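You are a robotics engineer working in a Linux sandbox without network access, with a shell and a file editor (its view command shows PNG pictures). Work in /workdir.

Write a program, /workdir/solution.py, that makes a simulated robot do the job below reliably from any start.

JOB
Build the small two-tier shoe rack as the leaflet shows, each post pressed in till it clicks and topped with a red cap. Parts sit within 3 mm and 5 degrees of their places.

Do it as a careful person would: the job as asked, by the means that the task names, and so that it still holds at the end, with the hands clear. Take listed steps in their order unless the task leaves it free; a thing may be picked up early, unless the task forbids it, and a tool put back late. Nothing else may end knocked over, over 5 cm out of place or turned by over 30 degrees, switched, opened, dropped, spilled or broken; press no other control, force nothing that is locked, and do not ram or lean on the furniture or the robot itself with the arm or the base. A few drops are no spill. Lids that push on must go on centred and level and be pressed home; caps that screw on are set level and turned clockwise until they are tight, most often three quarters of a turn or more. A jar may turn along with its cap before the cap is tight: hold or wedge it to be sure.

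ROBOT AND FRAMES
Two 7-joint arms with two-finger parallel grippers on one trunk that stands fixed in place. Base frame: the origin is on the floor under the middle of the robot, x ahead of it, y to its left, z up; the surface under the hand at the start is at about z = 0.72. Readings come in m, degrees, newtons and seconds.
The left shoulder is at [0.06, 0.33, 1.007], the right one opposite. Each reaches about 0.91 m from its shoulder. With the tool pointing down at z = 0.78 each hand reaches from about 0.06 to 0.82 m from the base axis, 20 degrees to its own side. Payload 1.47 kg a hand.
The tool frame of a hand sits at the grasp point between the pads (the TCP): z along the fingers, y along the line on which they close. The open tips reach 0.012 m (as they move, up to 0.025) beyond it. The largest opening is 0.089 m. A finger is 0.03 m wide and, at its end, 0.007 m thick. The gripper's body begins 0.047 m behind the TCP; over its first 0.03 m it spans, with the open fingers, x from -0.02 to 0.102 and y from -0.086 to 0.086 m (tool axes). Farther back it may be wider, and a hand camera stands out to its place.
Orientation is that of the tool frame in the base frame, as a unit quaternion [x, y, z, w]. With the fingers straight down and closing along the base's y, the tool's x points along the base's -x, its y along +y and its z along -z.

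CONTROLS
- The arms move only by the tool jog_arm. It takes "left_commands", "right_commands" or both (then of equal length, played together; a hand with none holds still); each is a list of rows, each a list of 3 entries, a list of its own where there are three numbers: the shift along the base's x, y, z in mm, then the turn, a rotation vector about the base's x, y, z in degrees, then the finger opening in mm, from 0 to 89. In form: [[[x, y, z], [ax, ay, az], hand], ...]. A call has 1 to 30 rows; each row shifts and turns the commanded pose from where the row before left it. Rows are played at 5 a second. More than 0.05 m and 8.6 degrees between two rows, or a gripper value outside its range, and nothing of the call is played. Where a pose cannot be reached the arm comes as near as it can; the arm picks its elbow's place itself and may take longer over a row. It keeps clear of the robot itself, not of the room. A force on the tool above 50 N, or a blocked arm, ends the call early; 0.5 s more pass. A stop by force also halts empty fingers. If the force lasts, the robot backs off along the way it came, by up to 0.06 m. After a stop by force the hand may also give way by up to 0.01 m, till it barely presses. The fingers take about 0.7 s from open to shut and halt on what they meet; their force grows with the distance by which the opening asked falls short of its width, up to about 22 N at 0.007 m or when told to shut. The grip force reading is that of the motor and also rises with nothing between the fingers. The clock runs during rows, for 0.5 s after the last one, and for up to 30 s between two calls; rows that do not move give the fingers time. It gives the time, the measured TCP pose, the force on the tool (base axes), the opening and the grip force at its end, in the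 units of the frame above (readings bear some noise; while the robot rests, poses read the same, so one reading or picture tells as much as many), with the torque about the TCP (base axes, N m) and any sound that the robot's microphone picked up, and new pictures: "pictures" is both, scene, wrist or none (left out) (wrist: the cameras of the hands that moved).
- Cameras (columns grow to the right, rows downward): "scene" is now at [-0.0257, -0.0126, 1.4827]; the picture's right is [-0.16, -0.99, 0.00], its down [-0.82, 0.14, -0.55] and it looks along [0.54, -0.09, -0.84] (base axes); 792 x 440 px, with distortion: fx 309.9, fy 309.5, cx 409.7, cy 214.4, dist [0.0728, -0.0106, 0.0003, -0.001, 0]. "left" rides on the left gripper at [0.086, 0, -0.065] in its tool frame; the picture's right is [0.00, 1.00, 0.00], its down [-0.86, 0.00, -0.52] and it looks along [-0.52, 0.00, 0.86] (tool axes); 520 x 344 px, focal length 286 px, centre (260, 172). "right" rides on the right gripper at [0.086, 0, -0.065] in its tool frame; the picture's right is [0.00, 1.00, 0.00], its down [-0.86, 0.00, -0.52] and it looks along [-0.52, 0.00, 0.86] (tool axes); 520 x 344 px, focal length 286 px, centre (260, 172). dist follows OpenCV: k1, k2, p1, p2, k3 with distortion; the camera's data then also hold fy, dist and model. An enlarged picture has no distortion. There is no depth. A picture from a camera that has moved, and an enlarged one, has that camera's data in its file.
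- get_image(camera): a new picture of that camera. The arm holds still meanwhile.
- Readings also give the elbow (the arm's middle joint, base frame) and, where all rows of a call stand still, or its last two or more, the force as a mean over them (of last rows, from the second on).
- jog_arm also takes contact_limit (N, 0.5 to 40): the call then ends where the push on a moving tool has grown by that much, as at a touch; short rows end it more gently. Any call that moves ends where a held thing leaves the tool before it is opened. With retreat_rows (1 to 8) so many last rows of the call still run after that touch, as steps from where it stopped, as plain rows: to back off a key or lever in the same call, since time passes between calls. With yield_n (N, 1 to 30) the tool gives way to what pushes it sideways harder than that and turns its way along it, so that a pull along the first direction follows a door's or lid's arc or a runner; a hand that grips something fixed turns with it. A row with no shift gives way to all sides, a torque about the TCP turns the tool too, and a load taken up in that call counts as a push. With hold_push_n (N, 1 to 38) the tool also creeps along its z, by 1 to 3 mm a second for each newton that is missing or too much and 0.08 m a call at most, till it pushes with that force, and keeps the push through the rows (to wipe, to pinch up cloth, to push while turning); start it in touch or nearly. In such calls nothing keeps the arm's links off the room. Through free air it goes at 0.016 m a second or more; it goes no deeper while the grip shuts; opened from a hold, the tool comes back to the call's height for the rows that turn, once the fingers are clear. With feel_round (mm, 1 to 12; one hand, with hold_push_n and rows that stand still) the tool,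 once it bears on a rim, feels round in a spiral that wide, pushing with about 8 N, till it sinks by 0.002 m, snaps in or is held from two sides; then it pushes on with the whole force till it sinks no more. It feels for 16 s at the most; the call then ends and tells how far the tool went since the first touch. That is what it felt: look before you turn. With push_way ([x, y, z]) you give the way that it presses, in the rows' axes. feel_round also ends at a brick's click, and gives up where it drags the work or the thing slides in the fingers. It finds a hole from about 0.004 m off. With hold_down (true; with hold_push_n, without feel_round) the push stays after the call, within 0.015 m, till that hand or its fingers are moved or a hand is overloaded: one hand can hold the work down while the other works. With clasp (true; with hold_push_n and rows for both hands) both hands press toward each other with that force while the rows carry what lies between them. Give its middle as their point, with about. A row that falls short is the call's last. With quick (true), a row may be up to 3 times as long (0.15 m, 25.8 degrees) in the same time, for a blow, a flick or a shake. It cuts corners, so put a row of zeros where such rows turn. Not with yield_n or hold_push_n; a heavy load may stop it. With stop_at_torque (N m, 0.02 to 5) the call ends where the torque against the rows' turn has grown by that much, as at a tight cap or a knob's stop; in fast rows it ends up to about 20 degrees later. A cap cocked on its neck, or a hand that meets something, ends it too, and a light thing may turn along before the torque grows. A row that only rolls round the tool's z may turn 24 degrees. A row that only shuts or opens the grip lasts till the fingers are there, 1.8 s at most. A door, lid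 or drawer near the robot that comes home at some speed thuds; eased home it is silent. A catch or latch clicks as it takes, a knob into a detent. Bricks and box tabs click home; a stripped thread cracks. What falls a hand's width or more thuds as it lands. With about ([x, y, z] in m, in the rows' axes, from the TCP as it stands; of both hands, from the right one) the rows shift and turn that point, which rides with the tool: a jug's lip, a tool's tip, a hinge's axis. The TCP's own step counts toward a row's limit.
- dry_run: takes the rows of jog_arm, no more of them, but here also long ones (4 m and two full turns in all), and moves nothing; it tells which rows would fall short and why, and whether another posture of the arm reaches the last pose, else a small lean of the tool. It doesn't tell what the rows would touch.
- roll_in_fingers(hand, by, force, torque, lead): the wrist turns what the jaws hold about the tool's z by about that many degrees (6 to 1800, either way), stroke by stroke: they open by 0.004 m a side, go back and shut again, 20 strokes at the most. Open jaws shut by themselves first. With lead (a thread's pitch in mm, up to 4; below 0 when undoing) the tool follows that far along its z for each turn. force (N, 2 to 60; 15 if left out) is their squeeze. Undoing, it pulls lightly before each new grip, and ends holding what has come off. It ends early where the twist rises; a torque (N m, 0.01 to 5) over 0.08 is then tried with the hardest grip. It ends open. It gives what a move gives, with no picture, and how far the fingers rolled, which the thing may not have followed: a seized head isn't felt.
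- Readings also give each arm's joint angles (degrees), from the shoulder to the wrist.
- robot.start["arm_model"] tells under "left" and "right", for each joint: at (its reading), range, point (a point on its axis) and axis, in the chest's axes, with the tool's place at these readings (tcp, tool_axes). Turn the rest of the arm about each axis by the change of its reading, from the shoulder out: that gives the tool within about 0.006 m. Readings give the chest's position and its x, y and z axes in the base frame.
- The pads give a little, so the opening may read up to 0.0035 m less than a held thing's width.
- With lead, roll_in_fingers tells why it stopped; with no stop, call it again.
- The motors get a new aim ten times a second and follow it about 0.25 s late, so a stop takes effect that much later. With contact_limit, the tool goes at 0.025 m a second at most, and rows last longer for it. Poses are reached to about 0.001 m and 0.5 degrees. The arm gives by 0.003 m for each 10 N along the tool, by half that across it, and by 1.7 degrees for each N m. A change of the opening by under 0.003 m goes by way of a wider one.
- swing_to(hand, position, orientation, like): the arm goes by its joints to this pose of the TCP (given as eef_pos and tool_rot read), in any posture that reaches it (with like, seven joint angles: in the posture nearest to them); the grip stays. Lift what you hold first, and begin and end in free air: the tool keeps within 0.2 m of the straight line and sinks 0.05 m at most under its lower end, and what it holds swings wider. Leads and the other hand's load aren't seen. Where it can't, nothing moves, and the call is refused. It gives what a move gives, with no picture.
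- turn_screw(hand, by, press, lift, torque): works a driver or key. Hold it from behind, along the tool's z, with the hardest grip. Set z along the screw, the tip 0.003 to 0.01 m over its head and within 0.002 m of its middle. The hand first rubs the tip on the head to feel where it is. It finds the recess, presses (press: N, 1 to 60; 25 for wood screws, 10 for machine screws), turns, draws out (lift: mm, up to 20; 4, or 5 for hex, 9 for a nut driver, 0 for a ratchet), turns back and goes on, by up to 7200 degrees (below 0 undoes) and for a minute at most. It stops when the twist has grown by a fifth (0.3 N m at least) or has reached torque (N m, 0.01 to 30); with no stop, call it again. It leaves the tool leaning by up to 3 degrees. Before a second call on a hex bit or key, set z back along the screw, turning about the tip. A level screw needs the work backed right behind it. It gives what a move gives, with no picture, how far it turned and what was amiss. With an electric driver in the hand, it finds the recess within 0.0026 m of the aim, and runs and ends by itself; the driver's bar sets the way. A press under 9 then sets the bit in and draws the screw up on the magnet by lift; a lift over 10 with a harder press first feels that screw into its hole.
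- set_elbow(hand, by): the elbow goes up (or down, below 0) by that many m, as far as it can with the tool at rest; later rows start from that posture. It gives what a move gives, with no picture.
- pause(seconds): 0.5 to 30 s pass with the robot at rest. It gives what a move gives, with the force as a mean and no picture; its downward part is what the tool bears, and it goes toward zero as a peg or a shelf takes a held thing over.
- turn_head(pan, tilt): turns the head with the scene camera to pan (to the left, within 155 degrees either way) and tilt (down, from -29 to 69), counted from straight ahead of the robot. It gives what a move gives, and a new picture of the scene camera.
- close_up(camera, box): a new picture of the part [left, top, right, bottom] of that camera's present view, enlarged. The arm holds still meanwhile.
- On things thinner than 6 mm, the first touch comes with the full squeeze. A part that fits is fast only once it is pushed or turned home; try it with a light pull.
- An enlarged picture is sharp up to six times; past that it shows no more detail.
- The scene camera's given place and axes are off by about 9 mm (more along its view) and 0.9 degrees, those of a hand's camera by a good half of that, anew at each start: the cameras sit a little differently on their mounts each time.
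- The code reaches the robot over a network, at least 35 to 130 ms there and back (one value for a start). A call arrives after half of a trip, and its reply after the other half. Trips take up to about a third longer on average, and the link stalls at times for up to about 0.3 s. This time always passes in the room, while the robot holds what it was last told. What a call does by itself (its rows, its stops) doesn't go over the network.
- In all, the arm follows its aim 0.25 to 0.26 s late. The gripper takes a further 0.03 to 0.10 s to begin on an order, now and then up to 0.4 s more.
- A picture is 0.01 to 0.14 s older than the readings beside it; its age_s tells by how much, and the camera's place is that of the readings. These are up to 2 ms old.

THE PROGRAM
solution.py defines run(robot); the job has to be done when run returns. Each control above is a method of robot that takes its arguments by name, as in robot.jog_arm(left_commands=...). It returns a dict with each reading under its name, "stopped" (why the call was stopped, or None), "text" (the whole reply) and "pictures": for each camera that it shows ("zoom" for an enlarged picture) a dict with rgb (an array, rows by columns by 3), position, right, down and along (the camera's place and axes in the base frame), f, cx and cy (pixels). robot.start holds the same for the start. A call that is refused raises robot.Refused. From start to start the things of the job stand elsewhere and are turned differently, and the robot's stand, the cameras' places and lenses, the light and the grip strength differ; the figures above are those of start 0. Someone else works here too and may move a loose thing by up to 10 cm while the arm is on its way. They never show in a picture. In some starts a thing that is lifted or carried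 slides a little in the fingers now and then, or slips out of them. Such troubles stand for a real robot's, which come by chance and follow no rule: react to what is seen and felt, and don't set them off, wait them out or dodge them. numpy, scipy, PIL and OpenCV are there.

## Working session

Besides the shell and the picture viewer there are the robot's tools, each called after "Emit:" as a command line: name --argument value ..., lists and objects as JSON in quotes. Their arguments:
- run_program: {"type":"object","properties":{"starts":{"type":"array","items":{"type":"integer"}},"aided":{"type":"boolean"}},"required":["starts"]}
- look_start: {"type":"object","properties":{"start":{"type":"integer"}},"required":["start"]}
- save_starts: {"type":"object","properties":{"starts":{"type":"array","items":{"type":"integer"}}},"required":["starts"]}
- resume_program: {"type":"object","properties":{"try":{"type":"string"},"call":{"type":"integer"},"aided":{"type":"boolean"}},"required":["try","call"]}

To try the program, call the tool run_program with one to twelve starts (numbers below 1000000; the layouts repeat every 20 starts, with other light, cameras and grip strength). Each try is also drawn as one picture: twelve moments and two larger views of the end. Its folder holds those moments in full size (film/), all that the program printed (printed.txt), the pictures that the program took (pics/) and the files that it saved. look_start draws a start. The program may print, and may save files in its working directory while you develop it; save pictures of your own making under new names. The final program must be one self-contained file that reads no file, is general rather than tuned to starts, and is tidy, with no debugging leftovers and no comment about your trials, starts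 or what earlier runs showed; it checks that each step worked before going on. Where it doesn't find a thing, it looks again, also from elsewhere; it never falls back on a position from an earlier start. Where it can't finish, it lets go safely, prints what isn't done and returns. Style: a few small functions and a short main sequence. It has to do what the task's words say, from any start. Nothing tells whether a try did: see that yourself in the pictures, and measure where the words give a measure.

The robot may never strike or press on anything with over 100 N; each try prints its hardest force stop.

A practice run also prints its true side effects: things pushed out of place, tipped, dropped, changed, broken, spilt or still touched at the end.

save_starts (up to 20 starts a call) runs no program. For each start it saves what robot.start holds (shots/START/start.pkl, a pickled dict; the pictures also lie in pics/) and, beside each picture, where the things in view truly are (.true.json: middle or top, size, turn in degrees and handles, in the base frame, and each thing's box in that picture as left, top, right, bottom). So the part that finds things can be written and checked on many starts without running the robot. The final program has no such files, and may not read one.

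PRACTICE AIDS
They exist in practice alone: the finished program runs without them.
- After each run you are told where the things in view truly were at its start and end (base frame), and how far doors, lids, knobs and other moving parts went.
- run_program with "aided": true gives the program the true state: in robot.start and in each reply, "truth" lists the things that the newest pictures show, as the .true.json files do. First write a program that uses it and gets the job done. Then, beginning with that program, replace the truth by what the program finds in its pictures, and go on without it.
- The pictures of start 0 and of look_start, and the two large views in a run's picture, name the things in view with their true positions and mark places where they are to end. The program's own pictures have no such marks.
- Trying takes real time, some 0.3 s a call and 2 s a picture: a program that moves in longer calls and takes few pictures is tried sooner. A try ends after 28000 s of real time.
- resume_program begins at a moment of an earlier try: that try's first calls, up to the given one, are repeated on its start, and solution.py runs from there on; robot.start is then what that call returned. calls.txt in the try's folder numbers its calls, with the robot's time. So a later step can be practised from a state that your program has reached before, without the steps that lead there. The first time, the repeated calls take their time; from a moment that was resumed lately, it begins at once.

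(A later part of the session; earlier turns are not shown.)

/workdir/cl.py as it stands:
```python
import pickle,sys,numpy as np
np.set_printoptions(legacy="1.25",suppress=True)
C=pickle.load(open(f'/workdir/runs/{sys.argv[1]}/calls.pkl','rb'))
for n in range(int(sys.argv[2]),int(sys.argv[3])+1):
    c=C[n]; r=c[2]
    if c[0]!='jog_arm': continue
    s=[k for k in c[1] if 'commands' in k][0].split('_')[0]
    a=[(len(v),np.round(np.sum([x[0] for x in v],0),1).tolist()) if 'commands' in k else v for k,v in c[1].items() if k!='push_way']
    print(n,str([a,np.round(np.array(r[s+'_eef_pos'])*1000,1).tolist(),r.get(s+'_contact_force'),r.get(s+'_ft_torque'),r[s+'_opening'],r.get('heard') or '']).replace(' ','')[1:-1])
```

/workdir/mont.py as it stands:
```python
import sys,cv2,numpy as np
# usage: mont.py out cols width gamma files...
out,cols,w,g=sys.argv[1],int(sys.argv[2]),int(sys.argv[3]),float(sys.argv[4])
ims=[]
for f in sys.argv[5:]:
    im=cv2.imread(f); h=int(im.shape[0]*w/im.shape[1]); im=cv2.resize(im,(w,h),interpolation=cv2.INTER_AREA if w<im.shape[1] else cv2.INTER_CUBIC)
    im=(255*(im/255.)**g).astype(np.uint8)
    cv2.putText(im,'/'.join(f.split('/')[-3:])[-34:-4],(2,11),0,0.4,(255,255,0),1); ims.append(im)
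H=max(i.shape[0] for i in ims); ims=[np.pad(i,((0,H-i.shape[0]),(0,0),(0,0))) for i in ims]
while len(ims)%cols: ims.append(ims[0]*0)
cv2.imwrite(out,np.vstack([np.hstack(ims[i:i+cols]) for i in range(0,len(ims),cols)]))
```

```bash
cd /workdir; ./lg.sh 031_start112 455 516 40; python3 cl.py 031_start112 468 504; R=runs/031_start112; ls $R/dbg_4[6-9]*; ls $R/v/4[7-9]* | tr '\n' ' '
```

```text
== runs/031_start112
457 676 set True [0.3,-0.7,-0.9] F[-5.3,3.6,10.2] conf 0.77 rack [0.7,2.1]
462 691 PICK cap 2 right 1.77 [226,-208,740] el90 yaw195 tilt-12 look 0.92 
473 711 picked last 0.99 0.0236
477 713 held 0.42 1.00 slid [0.1,-0.1,-2.0] -0.0 yaw181 tilt-12
483 722 touch 945.1 8
487 729 pressed on 3.4 {'slide': array([-0.00092,-0.00112, 0. ])}
490 735 pressed False [1.5,-0.9,4.4] F[-4.5,-3.9,18.4]
491 736 short right [-2.2,0.4,-13.4] 0.2 J[45,19,-26,94,12,80,15]
494 738 SETBACK the rack is not to be seen
494 738 held 0.41 slid [0.0,0.0,-0.0] -0.0 yaw181 tilt-12
500 759 touch 760.1 3
503 765 ! jog_arm heard: thud
514 784 FELT cap False 936.9
514 784 review ro0.68 ro0.68 ro0.68
516 788 survey scene -cap[225,-208] missing [0,0,0,1]
468 [(1,[0.6,0.2,0.0])],[229.4,-207.1,788.9],[0.3,0.2,0.3],[0.02,0.0,0.0],0.0353,''
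470 [(11,[0.0,0.0,-30.0]),4],[229.0,-207.4,758.7],[0.3,-0.8,1.3],[0.0,0.02,-0.02],0.0353,''
471 [(2,[0.0,0.0,0.0])],[229.1,-207.5,758.8],[1.4,-0.6,-0.7],[0.01,0.02,-0.01],0.0236,''
472 [(3,[-0.6,-0.3,22.6])],[228.5,-208.0,781.8],[-0.2,0.1,0.8],[-0.01,0.04,-0.01],0.0236,''
473 [(8,[-0.0,0.2,190.2])],[227.4,-206.7,972.4],[0.6,0.4,0.7],[0.01,0.02,-0.01],0.0236,''
474 [(8,[302.5,90.1,-0.4])],[528.9,-116.5,971.0],[0.1,-0.4,1.4],[0.01,0.04,-0.01],0.0236,''
478 [(1,[0.2,-0.2,1.0])],[528.9,-117.2,971.7],[-0.3,-0.4,0.0],[0.02,-0.03,-0.01],0.0236,''
479 [(2,[0.2,0.5,-21.2])],[529.8,-116.8,952.1],[-0.1,-0.1,0.4],[-0.02,0.02,-0.01],0.0236,''
480 [(1,[-0.5,0.1,-1.1])],[529.3,-117.1,950.8],[0.1,-0.3,-0.5],[-0.01,0.01,-0.02],0.0236,''
481 [(1,[-0.1,0.3,-0.2])],[529.5,-117.0,950.6],[0.4,0.8,-0.8],[0.01,-0.02,-0.02],0.0236,''
482 [(1,[-0.3,0.2,-0.0])],[529.7,-115.8,950.6],[0.0,-0.2,-0.3],[0.02,-0.03,0.0],0.0236,''
483 [(13,[0.0,0.0,-12.0]),8],[529.9,-116.4,945.1],[-0.8,-0.2,-0.1],[0.01,0.02,0.0],0.0236,''
484 [(6,[0.0,0.0,0.0]),10],[531.2,-116.5,943.5],[-2.2,-1.9,8.2],[-0.11,0.12,0.02],0.0236,''
485 [(6,[-0.9,-0.8,0.0]),10],[531.2,-117.1,942.8],[-2.3,-2.5,9.2],[-0.11,0.13,0.02],0.0236,''
486 [(6,[0.0,0.0,0.0]),10],[531.1,-117.3,942.4],[-2.3,-2.8,8.9],[-0.08,0.18,-0.01],0.0236,''
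487 [(6,[-0.9,-1.1,0.0]),10],[529.7,-117.7,939.0],[-2.3,-2.1,6.8],[-0.02,0.06,0.0],0.0236,''
488 [(6,[0.0,0.0,0.0]),10],[529.7,-117.6,938.1],[-2.8,-1.2,8.7],[-0.03,0.05,0.02],0.0236,''
489 [(6,[0.0,0.0,0.0]),10],[529.7,-117.6,937.7],[-3.3,-2.1,10.3],[-0.01,0.0,0.0],0.0236,''
490 [(6,[0.0,0.0,0.0]),20],[530.6,-117.6,936.9],[-4.5,-3.9,18.4],[-0.09,0.05,0.01],0.0231,''
491 [(6,[-1.5,0.9,35.1])],[526.9,-116.3,958.6],[-1.0,1.8,-5.5],[0.0,-0.09,0.03],0.0231,''
492 [(1,[2.2,-0.4,13.4])],[529.6,-117.3,972.8],[0.5,-1.7,-3.7],[-0.04,-0.11,-0.01],0.0231,''
495 [(8,[-300.9,-90.5,-0.8])],[227.4,-206.5,972.1],[-0.1,-0.6,-0.4],[0.01,-0.01,0.02],0.0231,''
496 [(10,[1.3,-1.3,-193.2])],[230.6,-208.2,780.0],[0.1,1.2,-0.2],[0.01,-0.01,-0.03],0.0231,''
497 [(1,[-1.4,0.3,-0.8])],[229.6,-207.4,779.0],[0.6,-0.1,1.1],[-0.02,-0.03,-0.01],0.0231,''
498 [(1,[-0.7,-0.3,-0.1])],[228.8,-208.2,779.2],[-0.1,-0.1,-1.3],[0.0,0.01,0.03],0.0231,''
499 [(1,[-0.1,0.3,-0.2])],[227.8,-208.2,778.2],[0.1,-0.5,0.2],[0.01,0.01,-0.01],0.0231,''
500 [(14,[0.0,0.0,-26.0]),3],[227.9,-207.3,760.1],[-0.2,0.0,0.5],[-0.02,0.0,0.01],0.0231,''
501 [(1,[0.0,0.0,0.0])],[227.9,-207.3,760.1],[0.0,-0.1,-0.2],[0.01,-0.01,-0.02],0.0231,''
502 [(2,[0.0,0.0,0.0])],[227.8,-207.3,760.1],[-0.6,0.3,-1.0],[-0.02,0.01,0.05],0.0355,''
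503 [(11,[0.9,-0.5,211.9])],[227.5,-208.7,972.9],[0.0,-0.2,0.1],[-0.02,-0.04,0.0],0.0355,'thud'
504 [(11,[22.5,-411.3,77.1])],[250.1,-618.1,1050.6],[0.2,-0.3,0.5],[-0.01,0.01,-0.02],0.0355,''
runs/031_start112/dbg_462_look0.jpg
runs/031_start112/dbg_462_look1.jpg
runs/031_start112/dbg_469_last0.jpg
runs/031_start112/dbg_477_held0.jpg
runs/031_start112/dbg_477_held1.jpg
runs/031_start112/dbg_494_held0.jpg
runs/031_start112/v/475_zoom.jpg runs/031_start112/v/476_zoom.jpg runs/031_start112/v/477_zoom.jpg runs/031_start112/v/493_zoom.jpg runs/031_start112/v/494_zoom.jpg 
```

```bash
cd /workdir; R=runs/031_start112; python3 mont.py m.jpg 3 640 0.8 $R/dbg_462_look0.jpg $R/dbg_462_look1.jpg $R/dbg_469_last0.jpg $R/dbg_477_held0.jpg $R/dbg_477_held1.jpg $R/v/476_zoom.jpg $R/v/493_zoom.jpg $R/v/494_zoom.jpg $R/v/505_zoom.jpg
```

```text
[ WARN:0@0.073] global loadsave.cpp:275 findDecoder imread_('runs/031_start112/v/505_zoom.jpg'): can't open/read file: check file path/integrity
Traceback (most recent call last):
  File "/workdir/mont.py", line 6, in <module>
    im=cv2.imread(f); h=int(im.shape[0]*w/im.shape[1]); im=cv2.resize(im,(w,h),interpolation=cv2.INTER_AREA if w<im.shape[1] else cv2.INTER_CUBIC)
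                            ^^^^^^^^
AttributeError: 'NoneType' object has no attribute 'shape'
```

View /workdir/m.jpg

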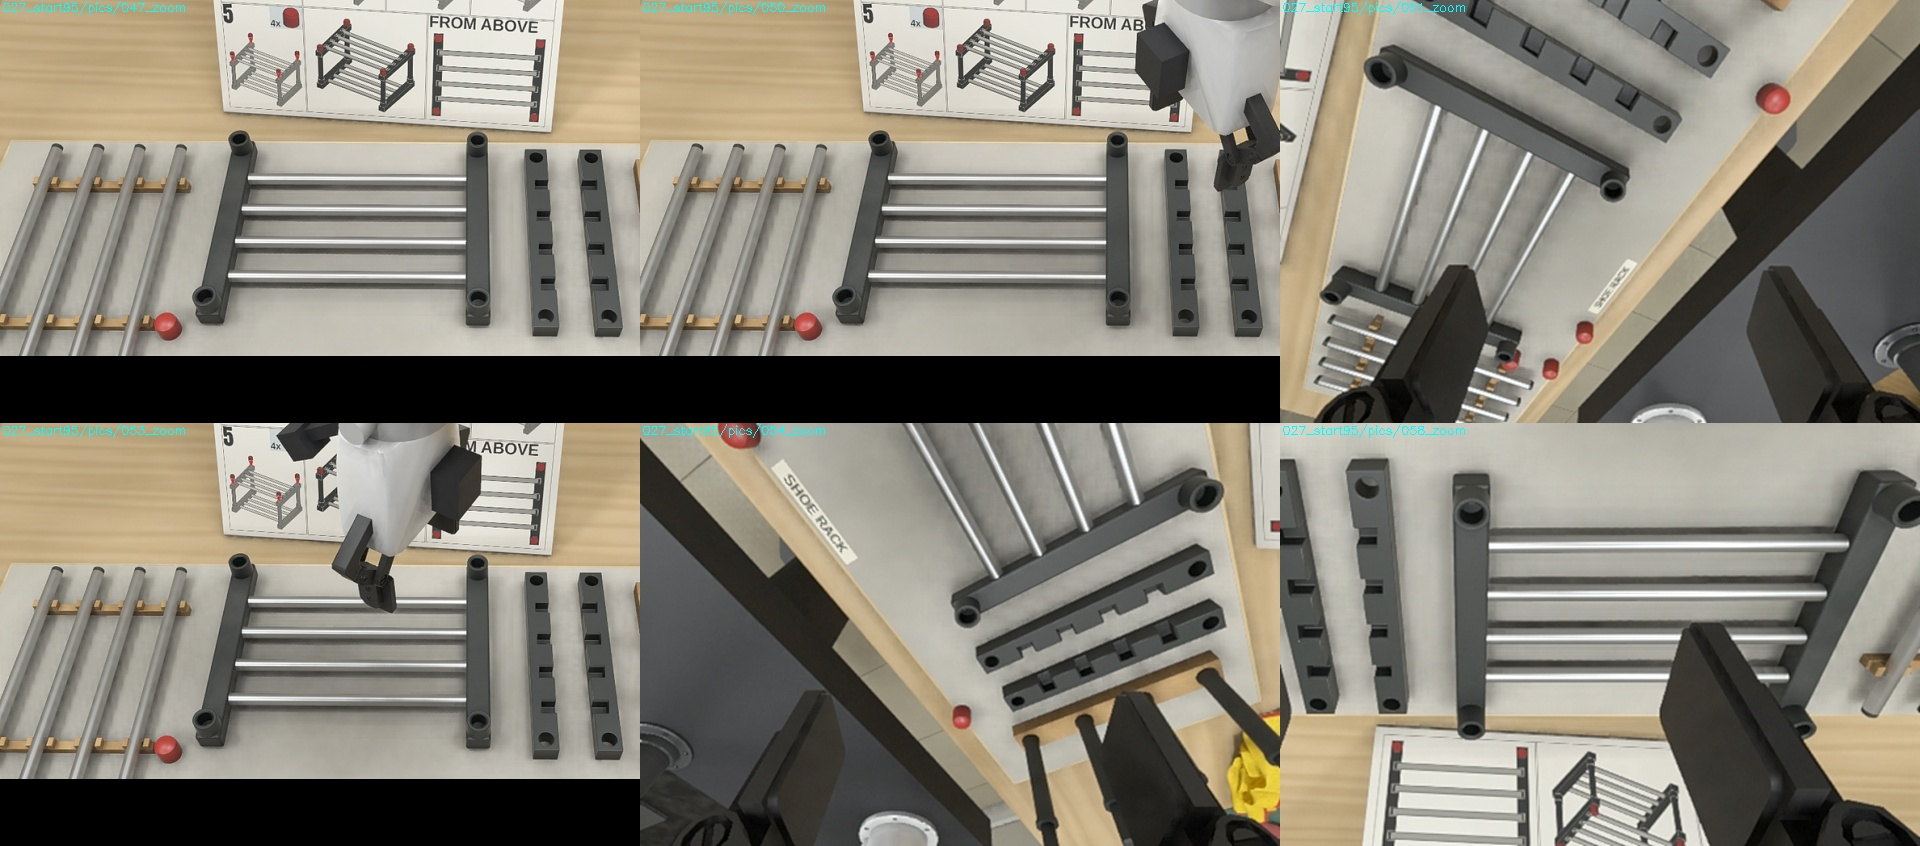

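```bash
cd /workdir && ls && wc -l src/*.py && cat build.sh && ls runs/031_start112 | head -50
```

```text
__pycache__
build.sh
cal0.pkl
cl.py
dev.py
e.py
e1.py
ed.py
ev.py
final_017.py
final_026.py
geo.py
geo2.py
geo3.py
harness.py
harness2.py
hb.py
lay.py
lg.sh
m.jpg
m.png
mc.py
mont.py
off.py
pics
pr.sh
rack.py
res.py
runs
shots
show.py
solution.py
src
src_021
src_023
src_025
src_030
start0
states.pkl
t1.py
t10.py
t11.py
t12.py
t13.py
t14.py
t15.py
t16.py
t17.py
t18.py
t19.py
t2.py
t20.py
t21.py
t22.py
t23.py
t24.py
t25.py
t26.py
t27.py
t28.py
t29.py
t3.py
t4.py
t5.py
t6.py
t7.py
t8.py
t9.py
vis0.py
wrap.py
  228 src/1_parts.py
  437 src/2_vision.py
  206 src/3_arms.py
  230 src/4_bench.py
  221 src/5_plan.py
  480 src/6_job.py
 1802 total
#!/bin/bash
# build.sh [dev|final]
cd /workdir; cat src/[1-6]_*.py > rack.py
if [ "$1" = final ]; then cp rack.py solution.py; else cat > solution.py <<'F'
import sys; sys.path.insert(0,'/workdir')
from wrap import run
F
fi
python3 -c "import ast;ast.parse(open('rack.py').read())"
calls.pkl
calls.txt
dbg_035_cal0.jpg
dbg_035_cal1.jpg
dbg_035_cal10.jpg
dbg_035_cal2.jpg
dbg_035_cal3.jpg
dbg_035_cal4.jpg
dbg_035_cal5.jpg
dbg_035_cal6.jpg
dbg_035_cal7.jpg
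dbg_035_cal8.jpg
dbg_035_cal9.jpg
dbg_038_survey0.jpg
dbg_039_survey0.jpg
dbg_043_look0.jpg
dbg_043_look1.jpg
dbg_050_last0.jpg
dbg_058_held0.jpg
dbg_058_held1.jpg
dbg_072_conf0.jpg
dbg_072_conf1.jpg
dbg_076_look0.jpg
dbg_076_look1.jpg
dbg_083_last0.jpg
dbg_091_held0.jpg
dbg_091_held1.jpg
dbg_105_conf0.jpg
dbg_105_conf1.jpg
dbg_109_look0.jpg
dbg_109_look1.jpg
dbg_116_last0.jpg
dbg_124_held0.jpg
dbg_124_held1.jpg
dbg_136_conf0.jpg
dbg_136_conf1.jpg
dbg_140_look0.jpg
dbg_140_look1.jpg
dbg_146_last0.jpg
dbg_154_held0.jpg
dbg_154_held1.jpg
dbg_168_conf0.jpg
dbg_168_conf1.jpg
dbg_172_survey0.jpg
dbg_173_survey0.jpg
dbg_177_look0.jpg
dbg_177_look1.jpg
dbg_184_last0.jpg
dbg_192_held0.jpg
dbg_192_held1.jpg
```

```bash
cd /workdir && cat src/1_parts.py src/2_*.py
```

```text
"""Builds the two-tier shoe rack in the leaflet's order: posts, rails, rods, caps.

Parts are found by fitting their outlines to the pictures. Each is looked at before it is
taken, measured again in the fingers, lowered gently into its place and then checked.
Lengths are in metres, angles in degrees, and a pose is a 4 x 4 matrix.
"""
from contextlib import suppress
from copy import copy
from dataclasses import dataclass, field, replace
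from functools import cached_property, partial
from itertools import permutations, product

import cv2
import numpy as np
from numpy.linalg import inv, norm
from scipy import ndimage
from scipy.spatial.transform import Rotation


class Setback(Exception):
    """A step went wrong in a way that a fresh look and another try may mend."""


# ---------------------------------------------------------------- geometry

X, Y, Z = np.eye(3)


def pose(position=(0, 0, 0), turn=(0, 0, 0)):
    frame = np.eye(4)
    frame[:3, :3] = Rotation.from_rotvec(turn, degrees=True).as_matrix()
    frame[:3, 3] = position
    return frame


def pose_of_axes(position, *axes):
    frame = pose(position)
    frame[:3, :3] = Rotation.from_matrix(np.column_stack(axes)).as_matrix()
    return frame


def apply(frame, points):
    return np.asarray(points) @ np.swapaxes(frame[..., :3, :3], -1, -2) + frame[..., None, :3, 3]


def shifted(frame, shift):
    moved = frame.copy()
    moved[..., :3, 3] += shift
    return moved


def turn_between(start, end):
    return Rotation.from_matrix(end[:3, :3] @ start[:3, :3].T).as_rotvec(degrees=True)


def towards(start, end, share):
    """The pose that lies this share of the way from start to end."""
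    turned = pose(turn=share * turn_between(start, end)) @ shifted(start, -start[:3, 3])
    return shifted(turned, (1 - share) * start[:3, 3] + share * end[:3, 3])


def distance(one, other):
    return norm(one[:3, 3] - other[:3, 3])


def unit(vectors):
    return vectors / np.maximum(norm(vectors, axis=-1, keepdims=True), 1e-9)


def dot(a, b):
    return (a * b).sum(-1)


def box(xs, ys, zs):
    return np.array(list(product(xs, ys, zs)), float)


def chain(start, end, radius, step=0.012):
    """A row of balls, each as (x, y, z, radius)."""
    centres = np.linspace(start, end, int(norm(np.subtract(end, start)) / step) + 2)
    return np.column_stack([centres, np.full(len(centres), radius)])


def ring(count=24):
    angles = np.linspace(0, 2 * np.pi, count, endpoint=False)
    return np.outer(np.cos(angles), Y) + np.outer(np.sin(angles), Z)


def lathe(*profile):
    """The corners of a body of revolution about x, from (x, radius) pairs."""
    return np.vstack([x * X + radius * ring() for x, radius in profile])


# ---------------------------------------------------------------- the parts


@dataclass(eq=False)
class Shape:
    """What a camera sees of a thing."""
    pieces: list                                # convex bodies whose outline shows
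    blanks: list = field(default_factory=list)  # convex bodies that only hide
    marks: list = field(default_factory=list)   # edges on its faces: (point, tangent, facing)
    colour: str = "dark"


@dataclass(eq=False)
class Kind:
    """A kind of part. Its long axis is x, about its middle."""
    name: str
    shape: Shape
    half: float       # half its length
    radius: float
    width: float      # where it is gripped
    opening: float    # of the fingers, before and after
    pinch: float      # where along x it is gripped
    depth: float      # how far the fingertips go down past that point
    slack: float      # how much less will do where they meet something
    engage: float     # how far it slides into its place
    push: float       # the force that sets it home, N
    heights: tuple    # of its middle over the board as it rests: as delivered, then elsewhere
    seats: list       # its places, in the lower tier's frame
    looseness: tuple = (1.5, 4)  # how far it may lean and turn from a guess at how it lies
    round: bool = True
    holder: list = field(default_factory=list)  # the stand it comes in, as balls about its foot

    @property
    def bulk(self):
        """A box round it, as its x, y and z ranges."""
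        return [((-self.half, self.half), *[(-self.radius, self.radius)] * 2)]


@dataclass(eq=False)
class Part:
    kind: Kind
    pose: np.ndarray

    @property
    def stands(self):
        return abs(self.pose[2, 0]) > 0.9

    @property
    def shape(self):
        return STANDING_POST if self.kind is POST and self.stands else self.kind.shape

    def bodies(self):
        return [apply(self.pose, body) for body in self.shape.pieces + self.shape.blanks]

    def spine(self):
        """Its two ends and its middle."""
        return apply(self.pose, np.outer((-1, 0, 1), self.kind.half * X))

    def balls(self):
        reach = self.kind.half - self.kind.radius / 2
        return chain(*apply(self.pose, [-reach * X, reach * X]), self.kind.radius)


UPRIGHT = pose(turn=-90 * Y)
HALF_TURN = pose(turn=180 * Z)
CORNERS = [(0.105, 0.14), (-0.105, 0.14), (0.105, -0.14), (-0.105, -0.14)]
NOTCHES = (0.066, 0.022, -0.022, -0.066)
NOTCH_HALF = 0.0086
ROD_STEEL = 0.1365  # half the length of a rod between its black tips


def tier_shape():
    """The lower tier, about the point on the board under its middle."""
    bar = np.vstack([box((-0.116, 0.116), (-0.0108, 0.0108), (0.024,)),
                     box((-0.115, 0.115), (-0.01, 0.01), (0.0012,)),
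                     box((-0.1177, 0.1177), (-0.0108, 0.0108), (0.004, 0.0222)),
                     box((-0.116, 0.116), (-0.0126, 0.0126), (0.004, 0.0222))])
    socket = apply(UPRIGHT, lathe((0.022, 0.0127), (0.0413, 0.0127), (0.042, 0.012)))
    return Shape([bar + y * Y for y in (-0.14, 0.14)] + [socket + (x, y, 0) for x, y in CORNERS],
                 [box((x - 0.006, x + 0.006), (-0.128, 0.128), (0.007, 0.019)) for x in NOTCHES])


def post_shape():
    return Shape([lathe((-0.0815, 0.0054), (-0.0795, 0.0074), (-0.0645, 0.0074)),
                  lathe((-0.0645, 0.0114), (-0.0615, 0.0114), (-0.053, 0.0096)),
                  lathe((-0.053, 0.0096), (0.0405, 0.0096)),
                  lathe((0.039, 0.0096), (0.042, 0.0114), (0.0455, 0.0114)),
                  lathe((0.0455, 0.0074), (0.0795, 0.0074), (0.0815, 0.0054))])


def rail_shape():
    """A rail with its notches on top, open towards +y."""
    ends = sorted([-0.118, 0.118] + [x + s * NOTCH_HALF for x in NOTCHES for s in (-1, 1)])
    side, top = 0.0131, 0.0105
    pieces = [box((ends[0], ends[-1]), (-side, side), (-top, -0.003)),
              box((ends[0], ends[-1]), (-side, -0.003), (-top, top))]
    return Shape(pieces + [box(ends[i:i + 2], (-side, side), (-top, top)) for i in range(0, 10, 2)])


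def rod_shape():
    """A steel rod, known by its two black tips."""
    tips = [lathe((s * ROD_STEEL, 0.0063), (s * 0.1417, 0.0063), (s * 0.1427, 0.0053)) for s in (-1, 1)]
    marks = [(s * ROD_STEEL * X + 0.0062 * out, np.cross(out, -s * X), out)
             for s in (-1, 1) for out in ring(32)]
    return Shape(tips, [lathe((-ROD_STEEL, 0.0061), (ROD_STEEL, 0.0061))], marks)


def cap_shape():
    """A cap, open towards -x."""
    return Shape([lathe((-0.0116, 0.0119), (0.006, 0.0119), (0.0085, 0.0108), (0.0102, 0.0084),
                        (0.0113, 0.0056), (0.012, 0.001))], colour="red")


TIER = tier_shape()
STANDING_POST = Shape(post_shape().pieces[1:])  # its foot is down a hole
LEAFLET = Shape([box((0, 0.002), (-0.21, 0.21), (0, 0.297))], colour="pale")
POST = Kind("post", post_shape(), half=0.0815, radius=0.0114, width=0.0148, opening=0.036,
            pinch=0.0625, depth=0.015, slack=0.009, engage=0.017, push=9,
            heights=(0.0825, 0.0114, 0.0004, 0.03), looseness=(8, 4),
            seats=[pose((x, y, 0.1065)) @ UPRIGHT for x, y in CORNERS],
            holder=[chain((-0.03, y, 0.009), (0.03, y, 0.009), 0.009) for y in (-0.008, 0.008)])
RAIL = Kind("rail", rail_shape(), half=0.118, radius=0.013, width=0.026, opening=0.032,
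            pinch=0, depth=0.009, slack=0.012, engage=0.036, push=7,
            heights=(0.0108, -0.0002, 0.026), round=False,
            seats=[pose((0, 0.14, 0.163), 180 * Z), pose((0, -0.14, 0.163))])
ROD = Kind("rod", rod_shape(), half=0.1427, radius=0.0063, width=0.0122, opening=0.026,
           pinch=0, depth=0.013, slack=0.009, engage=0.014, push=5,
           heights=(0.016, 0.0063, -0.0047, 0.028, 0.18),
           seats=[pose((x, 0, 0.1663), 90 * Z) for x in NOTCHES],
           holder=[chain((x, -0.018, 0.008), (x, 0.018, 0.008), 0.008) for x in (-0.09, 0.09)])
CAP = Kind("cap", cap_shape(), half=0.0116, radius=0.012, width=0.0236, opening=0.036,
           pinch=0, depth=0.0095, slack=0.006, engage=0.014, push=10,
           heights=(0.0116, 0.0006), looseness=(1.5, 20),
           seats=[pose((x, y, 0.1855)) @ UPRIGHT for x, y in CORNERS])
STEPS = (POST, RAIL, ROD, CAP)


# ---------------------------------------------------------------- fitting outlines to pictures

EDGE_NOISE = 0.0004
REACHES = (0.008, 0.004, 0.002, 0.0012)              # how far edges are sought, round by round
FLAT_SLACK = (0.01, 0.01, 0.0002, 0.05, 0.05, 3)     # how well a resting thing's pose is known,
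FIRM_GRIP = (0.0007, 0.0002, 0.0015, 0.1, 0.4, 0.1)  # a held one's,
SLID_GRIP = (0.008, 0.0003, 0.008, 0.2, 0.4, 0.2)    # once it has slid between the pads,
SWUNG_GRIP = (0.008, 0.0003, 0.008, 0.2, 8, 0.2)     # and once it has also swung


class View:
    """An undistorted picture, its camera's pose, and what spoils parts of it."""

    def __init__(self, picture, mount):
        rgb = picture["rgb"].astype(np.float32)
        self.light = {"dark": cv2.GaussianBlur(rgb.mean(2), (0, 0), 0.8),
                      "red": cv2.GaussianBlur(100 - 100 * redness(rgb), (0, 0), 0.8),
                      "pale": cv2.GaussianBlur(255 - rgb[..., 2], (0, 0), 0.8)}
        self.colourful = np.ptp(rgb, axis=2) > 0.28 * rgb.max(2) + 10
        self.size = np.array(rgb.shape[1::-1])
        self.focal = picture["f"]
        self.centre = np.array([picture["cx"], picture["cy"]]) - 0.5
        self.given = camera_pose(picture)
        self.pose = self.given @ mount
        self.covered = self.mask([])    # by the robot
        self.cluttered = self.mask([])  # by other parts
        self.printed = self.mask([])    # with pictures of parts, which a search must pass over

    def pixels(self, points):
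        """Where points of the camera's frame show."""
        return self.centre + self.focal * points[..., :2] / np.maximum(points[..., 2:], 0.01)

    def project(self, points):
        return self.pixels((points - self.pose[:3, 3]) @ self.pose[:3, :3])

    def point_at(self, pixel, height):
        ray = self.pose[:3, :3] @ np.append((pixel - self.centre) / self.focal, 1)
        return self.pose[:3, 3] + ray * (height - self.pose[2, 3]) / ray[2]

    def mask(self, outlines, grow=0):
        mask = np.zeros(self.size[::-1], np.uint8)
        for corners in outlines:
            hull = cv2.convexHull(np.clip(corners * 16, -1e7, 1e7).astype(np.int32))
            cv2.fillConvexPoly(mask, hull, 1, shift=4)
        return cv2.dilate(mask, np.ones((2 * grow + 1,) * 2, np.uint8))

    def shows(self, points):
        """Whether these points lie in the picture with nothing known in the way."""
        return not sample(self.covered | self.cluttered, self.project(points), 1).any()

    def mask_of(self, bodies, grow=2):
        ahead = [b for b in bodies if ((b - self.pose[:3, 3]) @ self.pose[:3, 2]).max() > 0.01]
        return self.mask([self.project(body) for body in ahead], grow)

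    @cached_property
    def darkness(self):
        """How much darker each spot is than the ground around it, from 0 to 1."""
        width = int(0.09 * self.focal / (self.pose[2, 3] - 0.7)) | 1
        grey = self.light["dark"] + 1
        ground = cv2.morphologyEx(grey, cv2.MORPH_CLOSE, np.ones((width, width), np.uint8))
        return 1 - grey / ground

    @cached_property
    def edge_maps(self):
        """For each of 16 directions, how steeply the picture turns lighter that way near by."""
        down, right = np.gradient(np.log(self.light["dark"] + 15))
        steep, angle = np.hypot(down, right), np.arctan2(down, right)
        width = 2 * round(0.0025 * self.focal / (self.pose[2, 3] - 0.65)) + 1
        return np.array([cv2.dilate(steep * (np.cos(angle - way) > 0.94), np.ones((width, width)))
                         for way in np.arange(16) * np.pi / 8])


def camera_pose(picture):
    return pose_of_axes(picture["position"], picture["right"], picture["down"], picture["along"])


def redness(rgb):
    red, green, blue = np.moveaxis(rgb, -1, 0)
    return (red - np.maximum(green, blue)) / (red + 12)


def sample(image, pixels, outside=0, order=0):
    return ndimage.map_coordinates(image, [pixels[..., 1], pixels[..., 0]], order=order,
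                                   cval=outside)


def hull_samples(corners, pixels, spacing=3):
    """Evenly spaced points on a convex body's outline, with their outward normals."""
    first = cv2.convexHull(pixels.astype(np.float32), returnPoints=False)[:, 0]
    second = np.roll(first, -1)
    sides = pixels[second] - pixels[first]
    run = np.append(0, np.cumsum(norm(sides, axis=1)))
    spacing = max(spacing, run[-1] / 400)
    steps = np.arange(spacing / 2, run[-1], spacing)
    k = np.searchsorted(run, steps) - 1
    share = ((steps - run[k]) / np.diff(run)[k])[:, None]
    points = corners[first[k]] * (1 - share) + corners[second[k]] * share
    return points, unit(sides[k, ::-1] * (1, -1))


def visible_edges(shape, view, seen):
    """The shape's points on edges that should show, and their normals to the light side."""
    def shows(points):
        return view.pixels(apply(seen, points))

    points, normals = map(np.vstack, zip(*[hull_samples(p, shows(p)) for p in shape.pieces]))
    spoilt = view.mask([shows(body) for body in shape.pieces + shape.blanks])
    if shape.colour == "dark":
        spoilt |= view.cluttered
    free = sample(spoilt, shows(points) + 2.5 * normals, 1) == 0
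    points, normals = points[free], normals[free]
    if shape.marks:
        at, tangent, facing = np.swapaxes(np.array(shape.marks, float), 0, 1)
        front = dot(unit(facing), unit(inv(seen)[:3, 3] - at)) > 0.2
        along = unit(shows(at + 1e-4 * tangent) - shows(at))
        points = np.vstack([points, at[front]])
        normals = np.vstack([normals, along[front, ::-1] * (-1, 1)])
    pixels = shows(points)
    inside = (pixels > 4).all(1) & (pixels < view.size - 5).all(1)
    keep = inside & (sample(view.covered, pixels, 1) == 0)
    return points[keep], normals[keep]


@dataclass
class Edges:
    """Points of a shape and the picture's edges that were matched to them."""
    points: np.ndarray
    normals: np.ndarray
    pixels: np.ndarray
    scale: np.ndarray     # metres a pixel
    strength: np.ndarray  # of the step in brightness; 0 where there is none
< truncated lines 362-367 >
... seen, reach):
    """Finds, within reach of each edge of the shape, the best step from dark to light."""
    points, normals = visible_edges(shape, view, seen)
    placed = apply(seen, points)
    pixels, scale = view.pixels(placed), placed[:, 2] / view.focal
    span = np.clip(reach / np.median(scale), 2.5, 80) if len(points) else 2.5
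    offsets = np.arange(-span - 1.5, span + 1.6, 0.5)
    lines = pixels[:, None] + offsets[:, None] * normals[:, None]
    profile = sample(view.light[shape.colour], lines, np.nan, order=1)
    slope = np.nan_to_num((profile[:, 3:] - profile[:, :-3]) / (profile[:, 3:] + 15))
    offsets = (offsets[3:] + offsets[:-3]) / 2
    peak = (slope[:, 1:-1] >= slope[:, :-2]) & (slope[:, 1:-1] >= slope[:, 2:])
    merit = peak * slope[:, 1:-1] * np.exp(-0.5 * (offsets[1:-1] / span) ** 2)
    rows, k = np.arange(len(points)), merit.argmax(1) + 1
    rise = np.nan_to_num(profile[:, 3:] - profile[:, :-3])
    a, b, c = (rise[rows, k + i] for i in (-1, 0, 1))
    offset = offsets[k] + 0.25 * np.clip((a - c) / np.minimum(a - 2 * b + c, -1e-6), -4, 4)
    strength = np.where(merit[rows, k - 1] > 0.035, slope[rows, k], 0)
    return Edges(points, normals, pixels + offset[:, None] * normals, scale, strength)


def align(shape, views, model, slack, reaches, matched=None):
    """Finds the unknowns for which model(unknowns), the shape's pose in each camera, fits best.

    Each round matches edges within its reach; the first uses those given as matched, if any.
    """
    values, ones = np.zeros(len(slack)), np.eye(len(slack))
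    for reach in reaches:
        found = matched or [match_edges(shape, view, seen, reach)
                            for view, seen in zip(views, model(values * slack))]
        matched = None
        worth = np.concatenate([(e.strength > 0) * min(1, 40 / max(len(e.scale), 1)) for e in found])

        def misfits(guess):
            return np.concatenate([edges.misfit(view, seen) for edges, view, seen
                                   in zip(found, views, model(guess * slack))]) / EDGE_NOISE

        for _ in range(3):
            now = misfits(values)
            slopes = np.array([(misfits(values + 1e-3 * one) - now) / 1e-3 for one in ones])
            weighted = slopes * worth / (1 + (now * EDGE_NOISE * 4 / reach) ** 2)
            values = values - np.linalg.solve(weighted @ slopes.T + ones, weighted @ now + values)
    return values * slack


def support(shape, frame, views, among=None):
    """The share of the shape's visible edges, or of those picked, that the pictures bear out."""
    agree = []
    for view in views:
        seen = inv(view.pose) @ frame
        edges = match_edges(shape, view, seen, 0.002)
        close = abs(edges.misfit(view, seen)) < np.maximum(0.0008, edges.scale)
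        score = close * np.minimum(edges.strength / 0.05, 1)
        agree += list(score[among(edges)] if among else score)
    return sum(agree) / max(len(agree), 6 if among else 12)


def nudge(values):
    return pose(values[:3], values[3:6])


def fit(shape, start, views, slack, axes=None, reaches=REACHES):
    """Refines a pose. The slack is three shifts and three turns, in the given axes."""
    axes = pose(start[:3, 3]) if axes is None else axes
    held, cameras = inv(axes) @ start, [inv(view.pose) @ axes for view in views]

    def model(values):
        moved = nudge(values) @ held
        return [camera @ moved for camera in cameras]

    return axes @ nudge(align(shape, views, model, np.array(slack), reaches)) @ held


def best_fit(shape, starts, views, slack, enough=0.8, **options):
    """Fits from one start after another until one is good. Gives the best pose and its support."""
    best = None, -1
    for start in starts:
        frame = fit(shape, start, views, slack, **options)
        best = max(best, (frame, support(shape, frame, views)), key=lambda found: found[1])
        if best[1] >= enough:
            break
    return best


# ---------------------------------------------------------------- searching pictures


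def grid(middle, half_x, half_y, height, step=0.003):
    xs, ys = (np.arange(-half, half, step) for half in (half_x, half_y))
    return box(xs + middle[0], ys + middle[1], (height,))


def edge_score(view, points, tangent, outward, clear=0.14):
    """For each row of points, how clearly the picture turns lighter outward across it, 0 to 1."""
    pixels = view.project(points)
    step, out = (view.project(points + 1e-3 * way[:, None]) - pixels for way in (tangent, outward))
    normal = step[..., ::-1] * (1, -1)
    normal *= np.sign(dot(normal, out))[..., None]
    way = np.round(np.arctan2(normal[..., 1], normal[..., 0]) * 8 / np.pi) % 16
    steep = ndimage.map_coordinates(view.edge_maps, [way, pixels[..., 1], pixels[..., 0]], order=0)
    unknown = sample(view.cluttered, pixels + 3 * unit(normal))
    return np.where(unknown, 0.4, np.minimum(steep / clear, 1)).mean(1)


def stick_scores(kind, view, middles, stance):
    """How well the picture's edges show the flanks and the ends of sticks with these middles."""
    corners = np.vstack(Part(kind, shifted(stance, -stance[:3, 3])).bodies())
    axis, sight = np.tile(stance[:3, 0], (len(middles), 1)), middles - view.pose[:3, 3]
    side = unit(np.cross(axis, sight))
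    tip, facing = unit(np.cross(sight, side)), np.cross(axis, side)
    along = np.outer(np.linspace(-0.8, 0.8, 12), kind.half * axis[0])

    def line(out, sign):
        points = middles + out * side * (out * side @ corners.T).max(1, keepdims=True)
        return edge_score(view, points[:, None] + along, axis, sign * side,
                          0.07 if kind is ROD else 0.14)

    def end(outward):
        corner = corners[(outward @ corners.T).argmax(1)]
        points = middles + corner - dot(corner, side)[:, None] * side
        return edge_score(view, points[:, None], side, outward)

    ends = [end(tip), end(-tip)]
    if kind is not ROD:
        return (line(1, 1) + line(-1, -1)) / 2, np.mean(ends, axis=0)
    # On shiny steel any two edges count that run all along it, and so do the tips' inner ends.
    lines = np.sort([line(out, sign) for out in (-1, 0, 1) for sign in (1, -1)], axis=0)
    ends += [edge_score(view, (middles + s * ROD_STEEL * axis + kind.radius * facing)[:, None],
                        side, -s * axis) for s in (1, -1)]
    return lines[-2:].mean(0), np.mean(ends, axis=0)


def stick_guesses(kind, view, middles, stances, count):
    """The likeliest poses of a stick with dark ends, from its possible middles and orientations."""
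    dark = np.uint8((view.darkness > 0.3) & (view.covered == 0))
    bare = dark & (view.cluttered == 0)
    scored = []
    for stance in stances:
        spots, axis = middles, stance[:3, 0]
        reach, top = (kind.half - 0.003) * axis, 0.006 * (1 - abs(axis[2])) * Z
        for end in (reach, -reach):
            spots = spots[sample(dark, view.project(spots + end + top)) > 0]
        probes = np.linspace(-reach, reach, 2 if kind is ROD else 8) + top
        spots = spots[sample(bare, view.project(spots[:, None] + probes)).mean(1) >= 0.5]
        if len(spots):
            flanks, ends = stick_scores(kind, view, spots, stance)
            scores = flanks * ends if kind is ROD else 0.8 * flanks + 0.2 * ends
            scored += [(scores[k], shifted(stance, spots[k])) for k in np.flatnonzero(scores > 0.45)]
    guesses = []
    for _, frame in sorted(scored, key=lambda entry: -entry[0]):
        if all(distance(frame, other) > 0.02 for other in guesses):
            guesses.append(frame)
        if len(guesses) == count:
            break
    return guesses


def belief(part, view):
    """How sure it is that a part fitted to a view is real; over 0.5 it is taken to be."""
    kind, share = part.kind, support(part.shape, part.pose, [view])
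    if kind is CAP:
        return share + 0.1
    if kind is ROD:
        tips = support(part.shape, part.pose, [view], lambda e: abs(e.points[:, 0]) > ROD_STEEL + 0.001)
        flanks = stick_scores(ROD, view, part.pose[None, :3, 3], part.pose)[0][0]
        return share * flanks - (0.1 if tips > 0.5 else 0.3)
    inside = view.mask_of(part.bodies(), 0) > 0
    shown = inside & (view.covered == 0) & (view.cluttered == 0)
    if (shown.sum() <= 0.5 * inside.sum() or np.percentile(view.darkness[shown], 25) < 0.2
            or view.colourful[shown].mean() > 0.5):
        return 0
    ends = support(part.shape, part.pose, [view], lambda e: abs(e.points[:, 0]) > 0.75 * kind.half)
    if kind is POST and not part.stands:  # it may lie across other things, which hide its ends
        return 0.7 * share + 0.3 * ends - 0.15
    return min(share, ends)


def red_guesses(view, height):
    """The middles of red blobs of a cap's size."""
    red = (view.light["red"] < 58) & (view.covered == 0) & (view.printed == 0)
    _, _, stats, centres = cv2.connectedComponentsWithStats(red.astype(np.uint8))
    spots = []
    for (_, _, width, tall, area), centre in zip(stats[1:], centres[1:]):
        spot = view.point_at(centre, height)
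        size = np.sqrt(area) * ((spot - view.pose[:3, 3]) @ view.pose[:3, 2]) / view.focal
        if 0.009 < size < 0.042 and area > 0.3 * max(width, tall) ** 2:
            spots.append(spot)
    return spots


def cap_end_agrees(frame, view):
    """Whether the end of a cap that faces the camera shows a dark bore just if it should."""
    facing = frame[:3, 0] @ unit(view.pose[:3, 3] - frame[:3, 3])
    bore, rim = (np.median(sample(view.light["dark"], view.project(apply(frame, lathe((x, radius))))))
                 for x, radius in [(np.sign(facing) * CAP.half, r) for r in (0.005, 0.0095)])
    return abs(facing) < 0.3 or (bore < 0.7 * rim) == (facing < 0)


def notch_evidence(frame, views):
    """How much more uneven a rail's top looks where its notches should be than opposite them."""
    lines = np.array([[box(x + np.linspace(-0.011, 0.011, 23), (y,), (0.0105,)) for x in NOTCHES]
                      for y in (0.0075, -0.0075)])
    evidence = []
    for view in views:
        pixels = view.project(apply(frame, lines))
        uneven = np.ptp(np.log(sample(view.light["dark"], pixels, order=1) + 15), axis=-1)
        evidence += list((uneven[0] - uneven[1])[sample(view.covered, pixels, 1).max((0, 2)) == 0])
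    return np.median(evidence) if len(evidence) > 1 else 0


def refit(part, views, board):
    """The loose part as these views show it, and its support. It takes two to tell its height."""
    kind, frames, stereo = part.kind, [part.pose], len(views) > 1

    def fitted(start, rise):
        lean, turn = (0.3, 0.1) if Part(kind, start).stands else kind.looseness
        return fit(part.shape, start, views, (0.01, 0.01, rise, lean, lean, turn))

    def merit(frame):
        if kind is CAP:
            return (support(kind.shape, frame, views) + 0.03 * frame[2, 0]
                    + 0.25 * sum(cap_end_agrees(frame, view) for view in views))
        return notch_evidence(frame, views) if kind is RAIL else support(part.shape, frame, views)

    if kind is RAIL or kind is POST and not part.stands:
        frames.append(part.pose @ HALF_TURN)
    if kind is CAP and stereo:
        stances = [UPRIGHT, inv(UPRIGHT)] + [pose(turn=yaw * Z) for yaw in range(0, 360, 30)]
        frames = [shifted(stance, part.pose[:3, 3]) for stance in stances]
    frame = max((fitted(start, 0.01 if stereo else 0.0002) for start in frames), key=merit)
    drop = min((frame[2, 3] - board - height for height in kind.heights), key=abs)
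    if stereo and abs(drop) < 0.002:
        frame = fitted(shifted(frame, -drop * Z), 0.0002)
    return Part(kind, frame), support(part.shape, frame, views)


def look_alikes(part, eye):
    """Poses that look much like the part's from this eye but lie aside, lower, higher or aslant."""
    upward = (eye - part.pose[:3, 3]) / (eye[2] - part.pose[2, 3])
    shifts = [0 * X, -upward, upward, X, -X, Y, -Y, 2.2 * upward]
    poses = [shifted(part.pose, 0.011 * shift) for shift in shifts]
    if part.kind is CAP or part.stands:
        return poses
    for first, second in sorted(permutations((-0.011, 0, 0.012, 0.026, 0.045), 2), key=norm):
        tail, head = part.spine()[::2] + np.outer((first, second), upward)
        along = unit(head - tail)
        across = unit(np.cross(Z, along))
        poses.append(pose_of_axes((tail + head) / 2, along, across, np.cross(along, across)))
    return poses


def pin_down(part, views, eye, board):
    """The part as two close views show it, or None. Each view may be off by a few millimetres."""
    best, most = None, 0.4
    for start in look_alikes(part, eye):
        seen, share = refit(Part(part.kind, start), views, board)
        if share > most:
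            singles = [Part(part.kind, fit(seen.shape, seen.pose, [view], (0.002,) * 3 + (0.1,) * 3,
                                           reaches=(0.005, 0.002, 0.0012))) for view in views]
            apart = np.mean([support(one.shape, one.pose, [view]) for one, view in zip(singles, views)])
            if (share > 0.62 or apart > 0.8) and max(map(belief, singles, views)) > 0.5:
                best, most = seen, share
        if most > 0.8:
            break
    return best


def fit_held(shape, start, views, slack, pads, reaches):
    """Like fit, but each view may also be a little off to one side. Gives the support too."""
    def placed(values):
        return pads @ nudge(values) @ inv(pads) @ start

    def model(values):
        frame = placed(values)
        return [shifted(inv(view.pose) @ frame, aside * X) for view, aside in zip(views, values[6:])]

    values = align(shape, views, model, np.append(slack, (0.0002, 0.001)[:len(views)]), reaches)
    mended = [copy(view) for view in views]
    for view, aside in zip(mended, values[6:]):
        view.pose = view.pose @ pose(-aside * X)
    return placed(values), support(shape, placed(values), mended)


def held_pose(kind, tool, grip, views):
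    """A held part's pose and its support. A fit in which it has moved must be clearly better."""
    pads, best, most = tool @ pose(0.013 * Z), tool @ grip, -1
    slides = product((0, 0.006, -0.006, 0.013, -0.013), (0, 0.005, 0.011), (0,))
    swings = product((0, 0.012, -0.012, 0.03, -0.03), (0, 0.01), (0, 6, -6, 14, -14))
    for slack, handicap, slips, reaches in ((FIRM_GRIP, 0, [(0, 0, 0)], REACHES[1:]),
                                            (SLID_GRIP, 0.05, slides, REACHES[1:]),
                                            (SWUNG_GRIP, 0.11, swings, REACHES)):
        for x, z, swing in sorted(slips, key=lambda slip: norm(np.multiply(slip, (100, 100, 0.15)))):
            if most > 0.95 - handicap:
                break
            start = pads @ pose((x, 0, z), swing * Y) @ inv(pads) @ tool @ grip
            frame, share = fit_held(kind.shape, start, views, slack, pads, reaches)
            if share - handicap > most:
                best, most = frame, share - handicap
    return best, most
```

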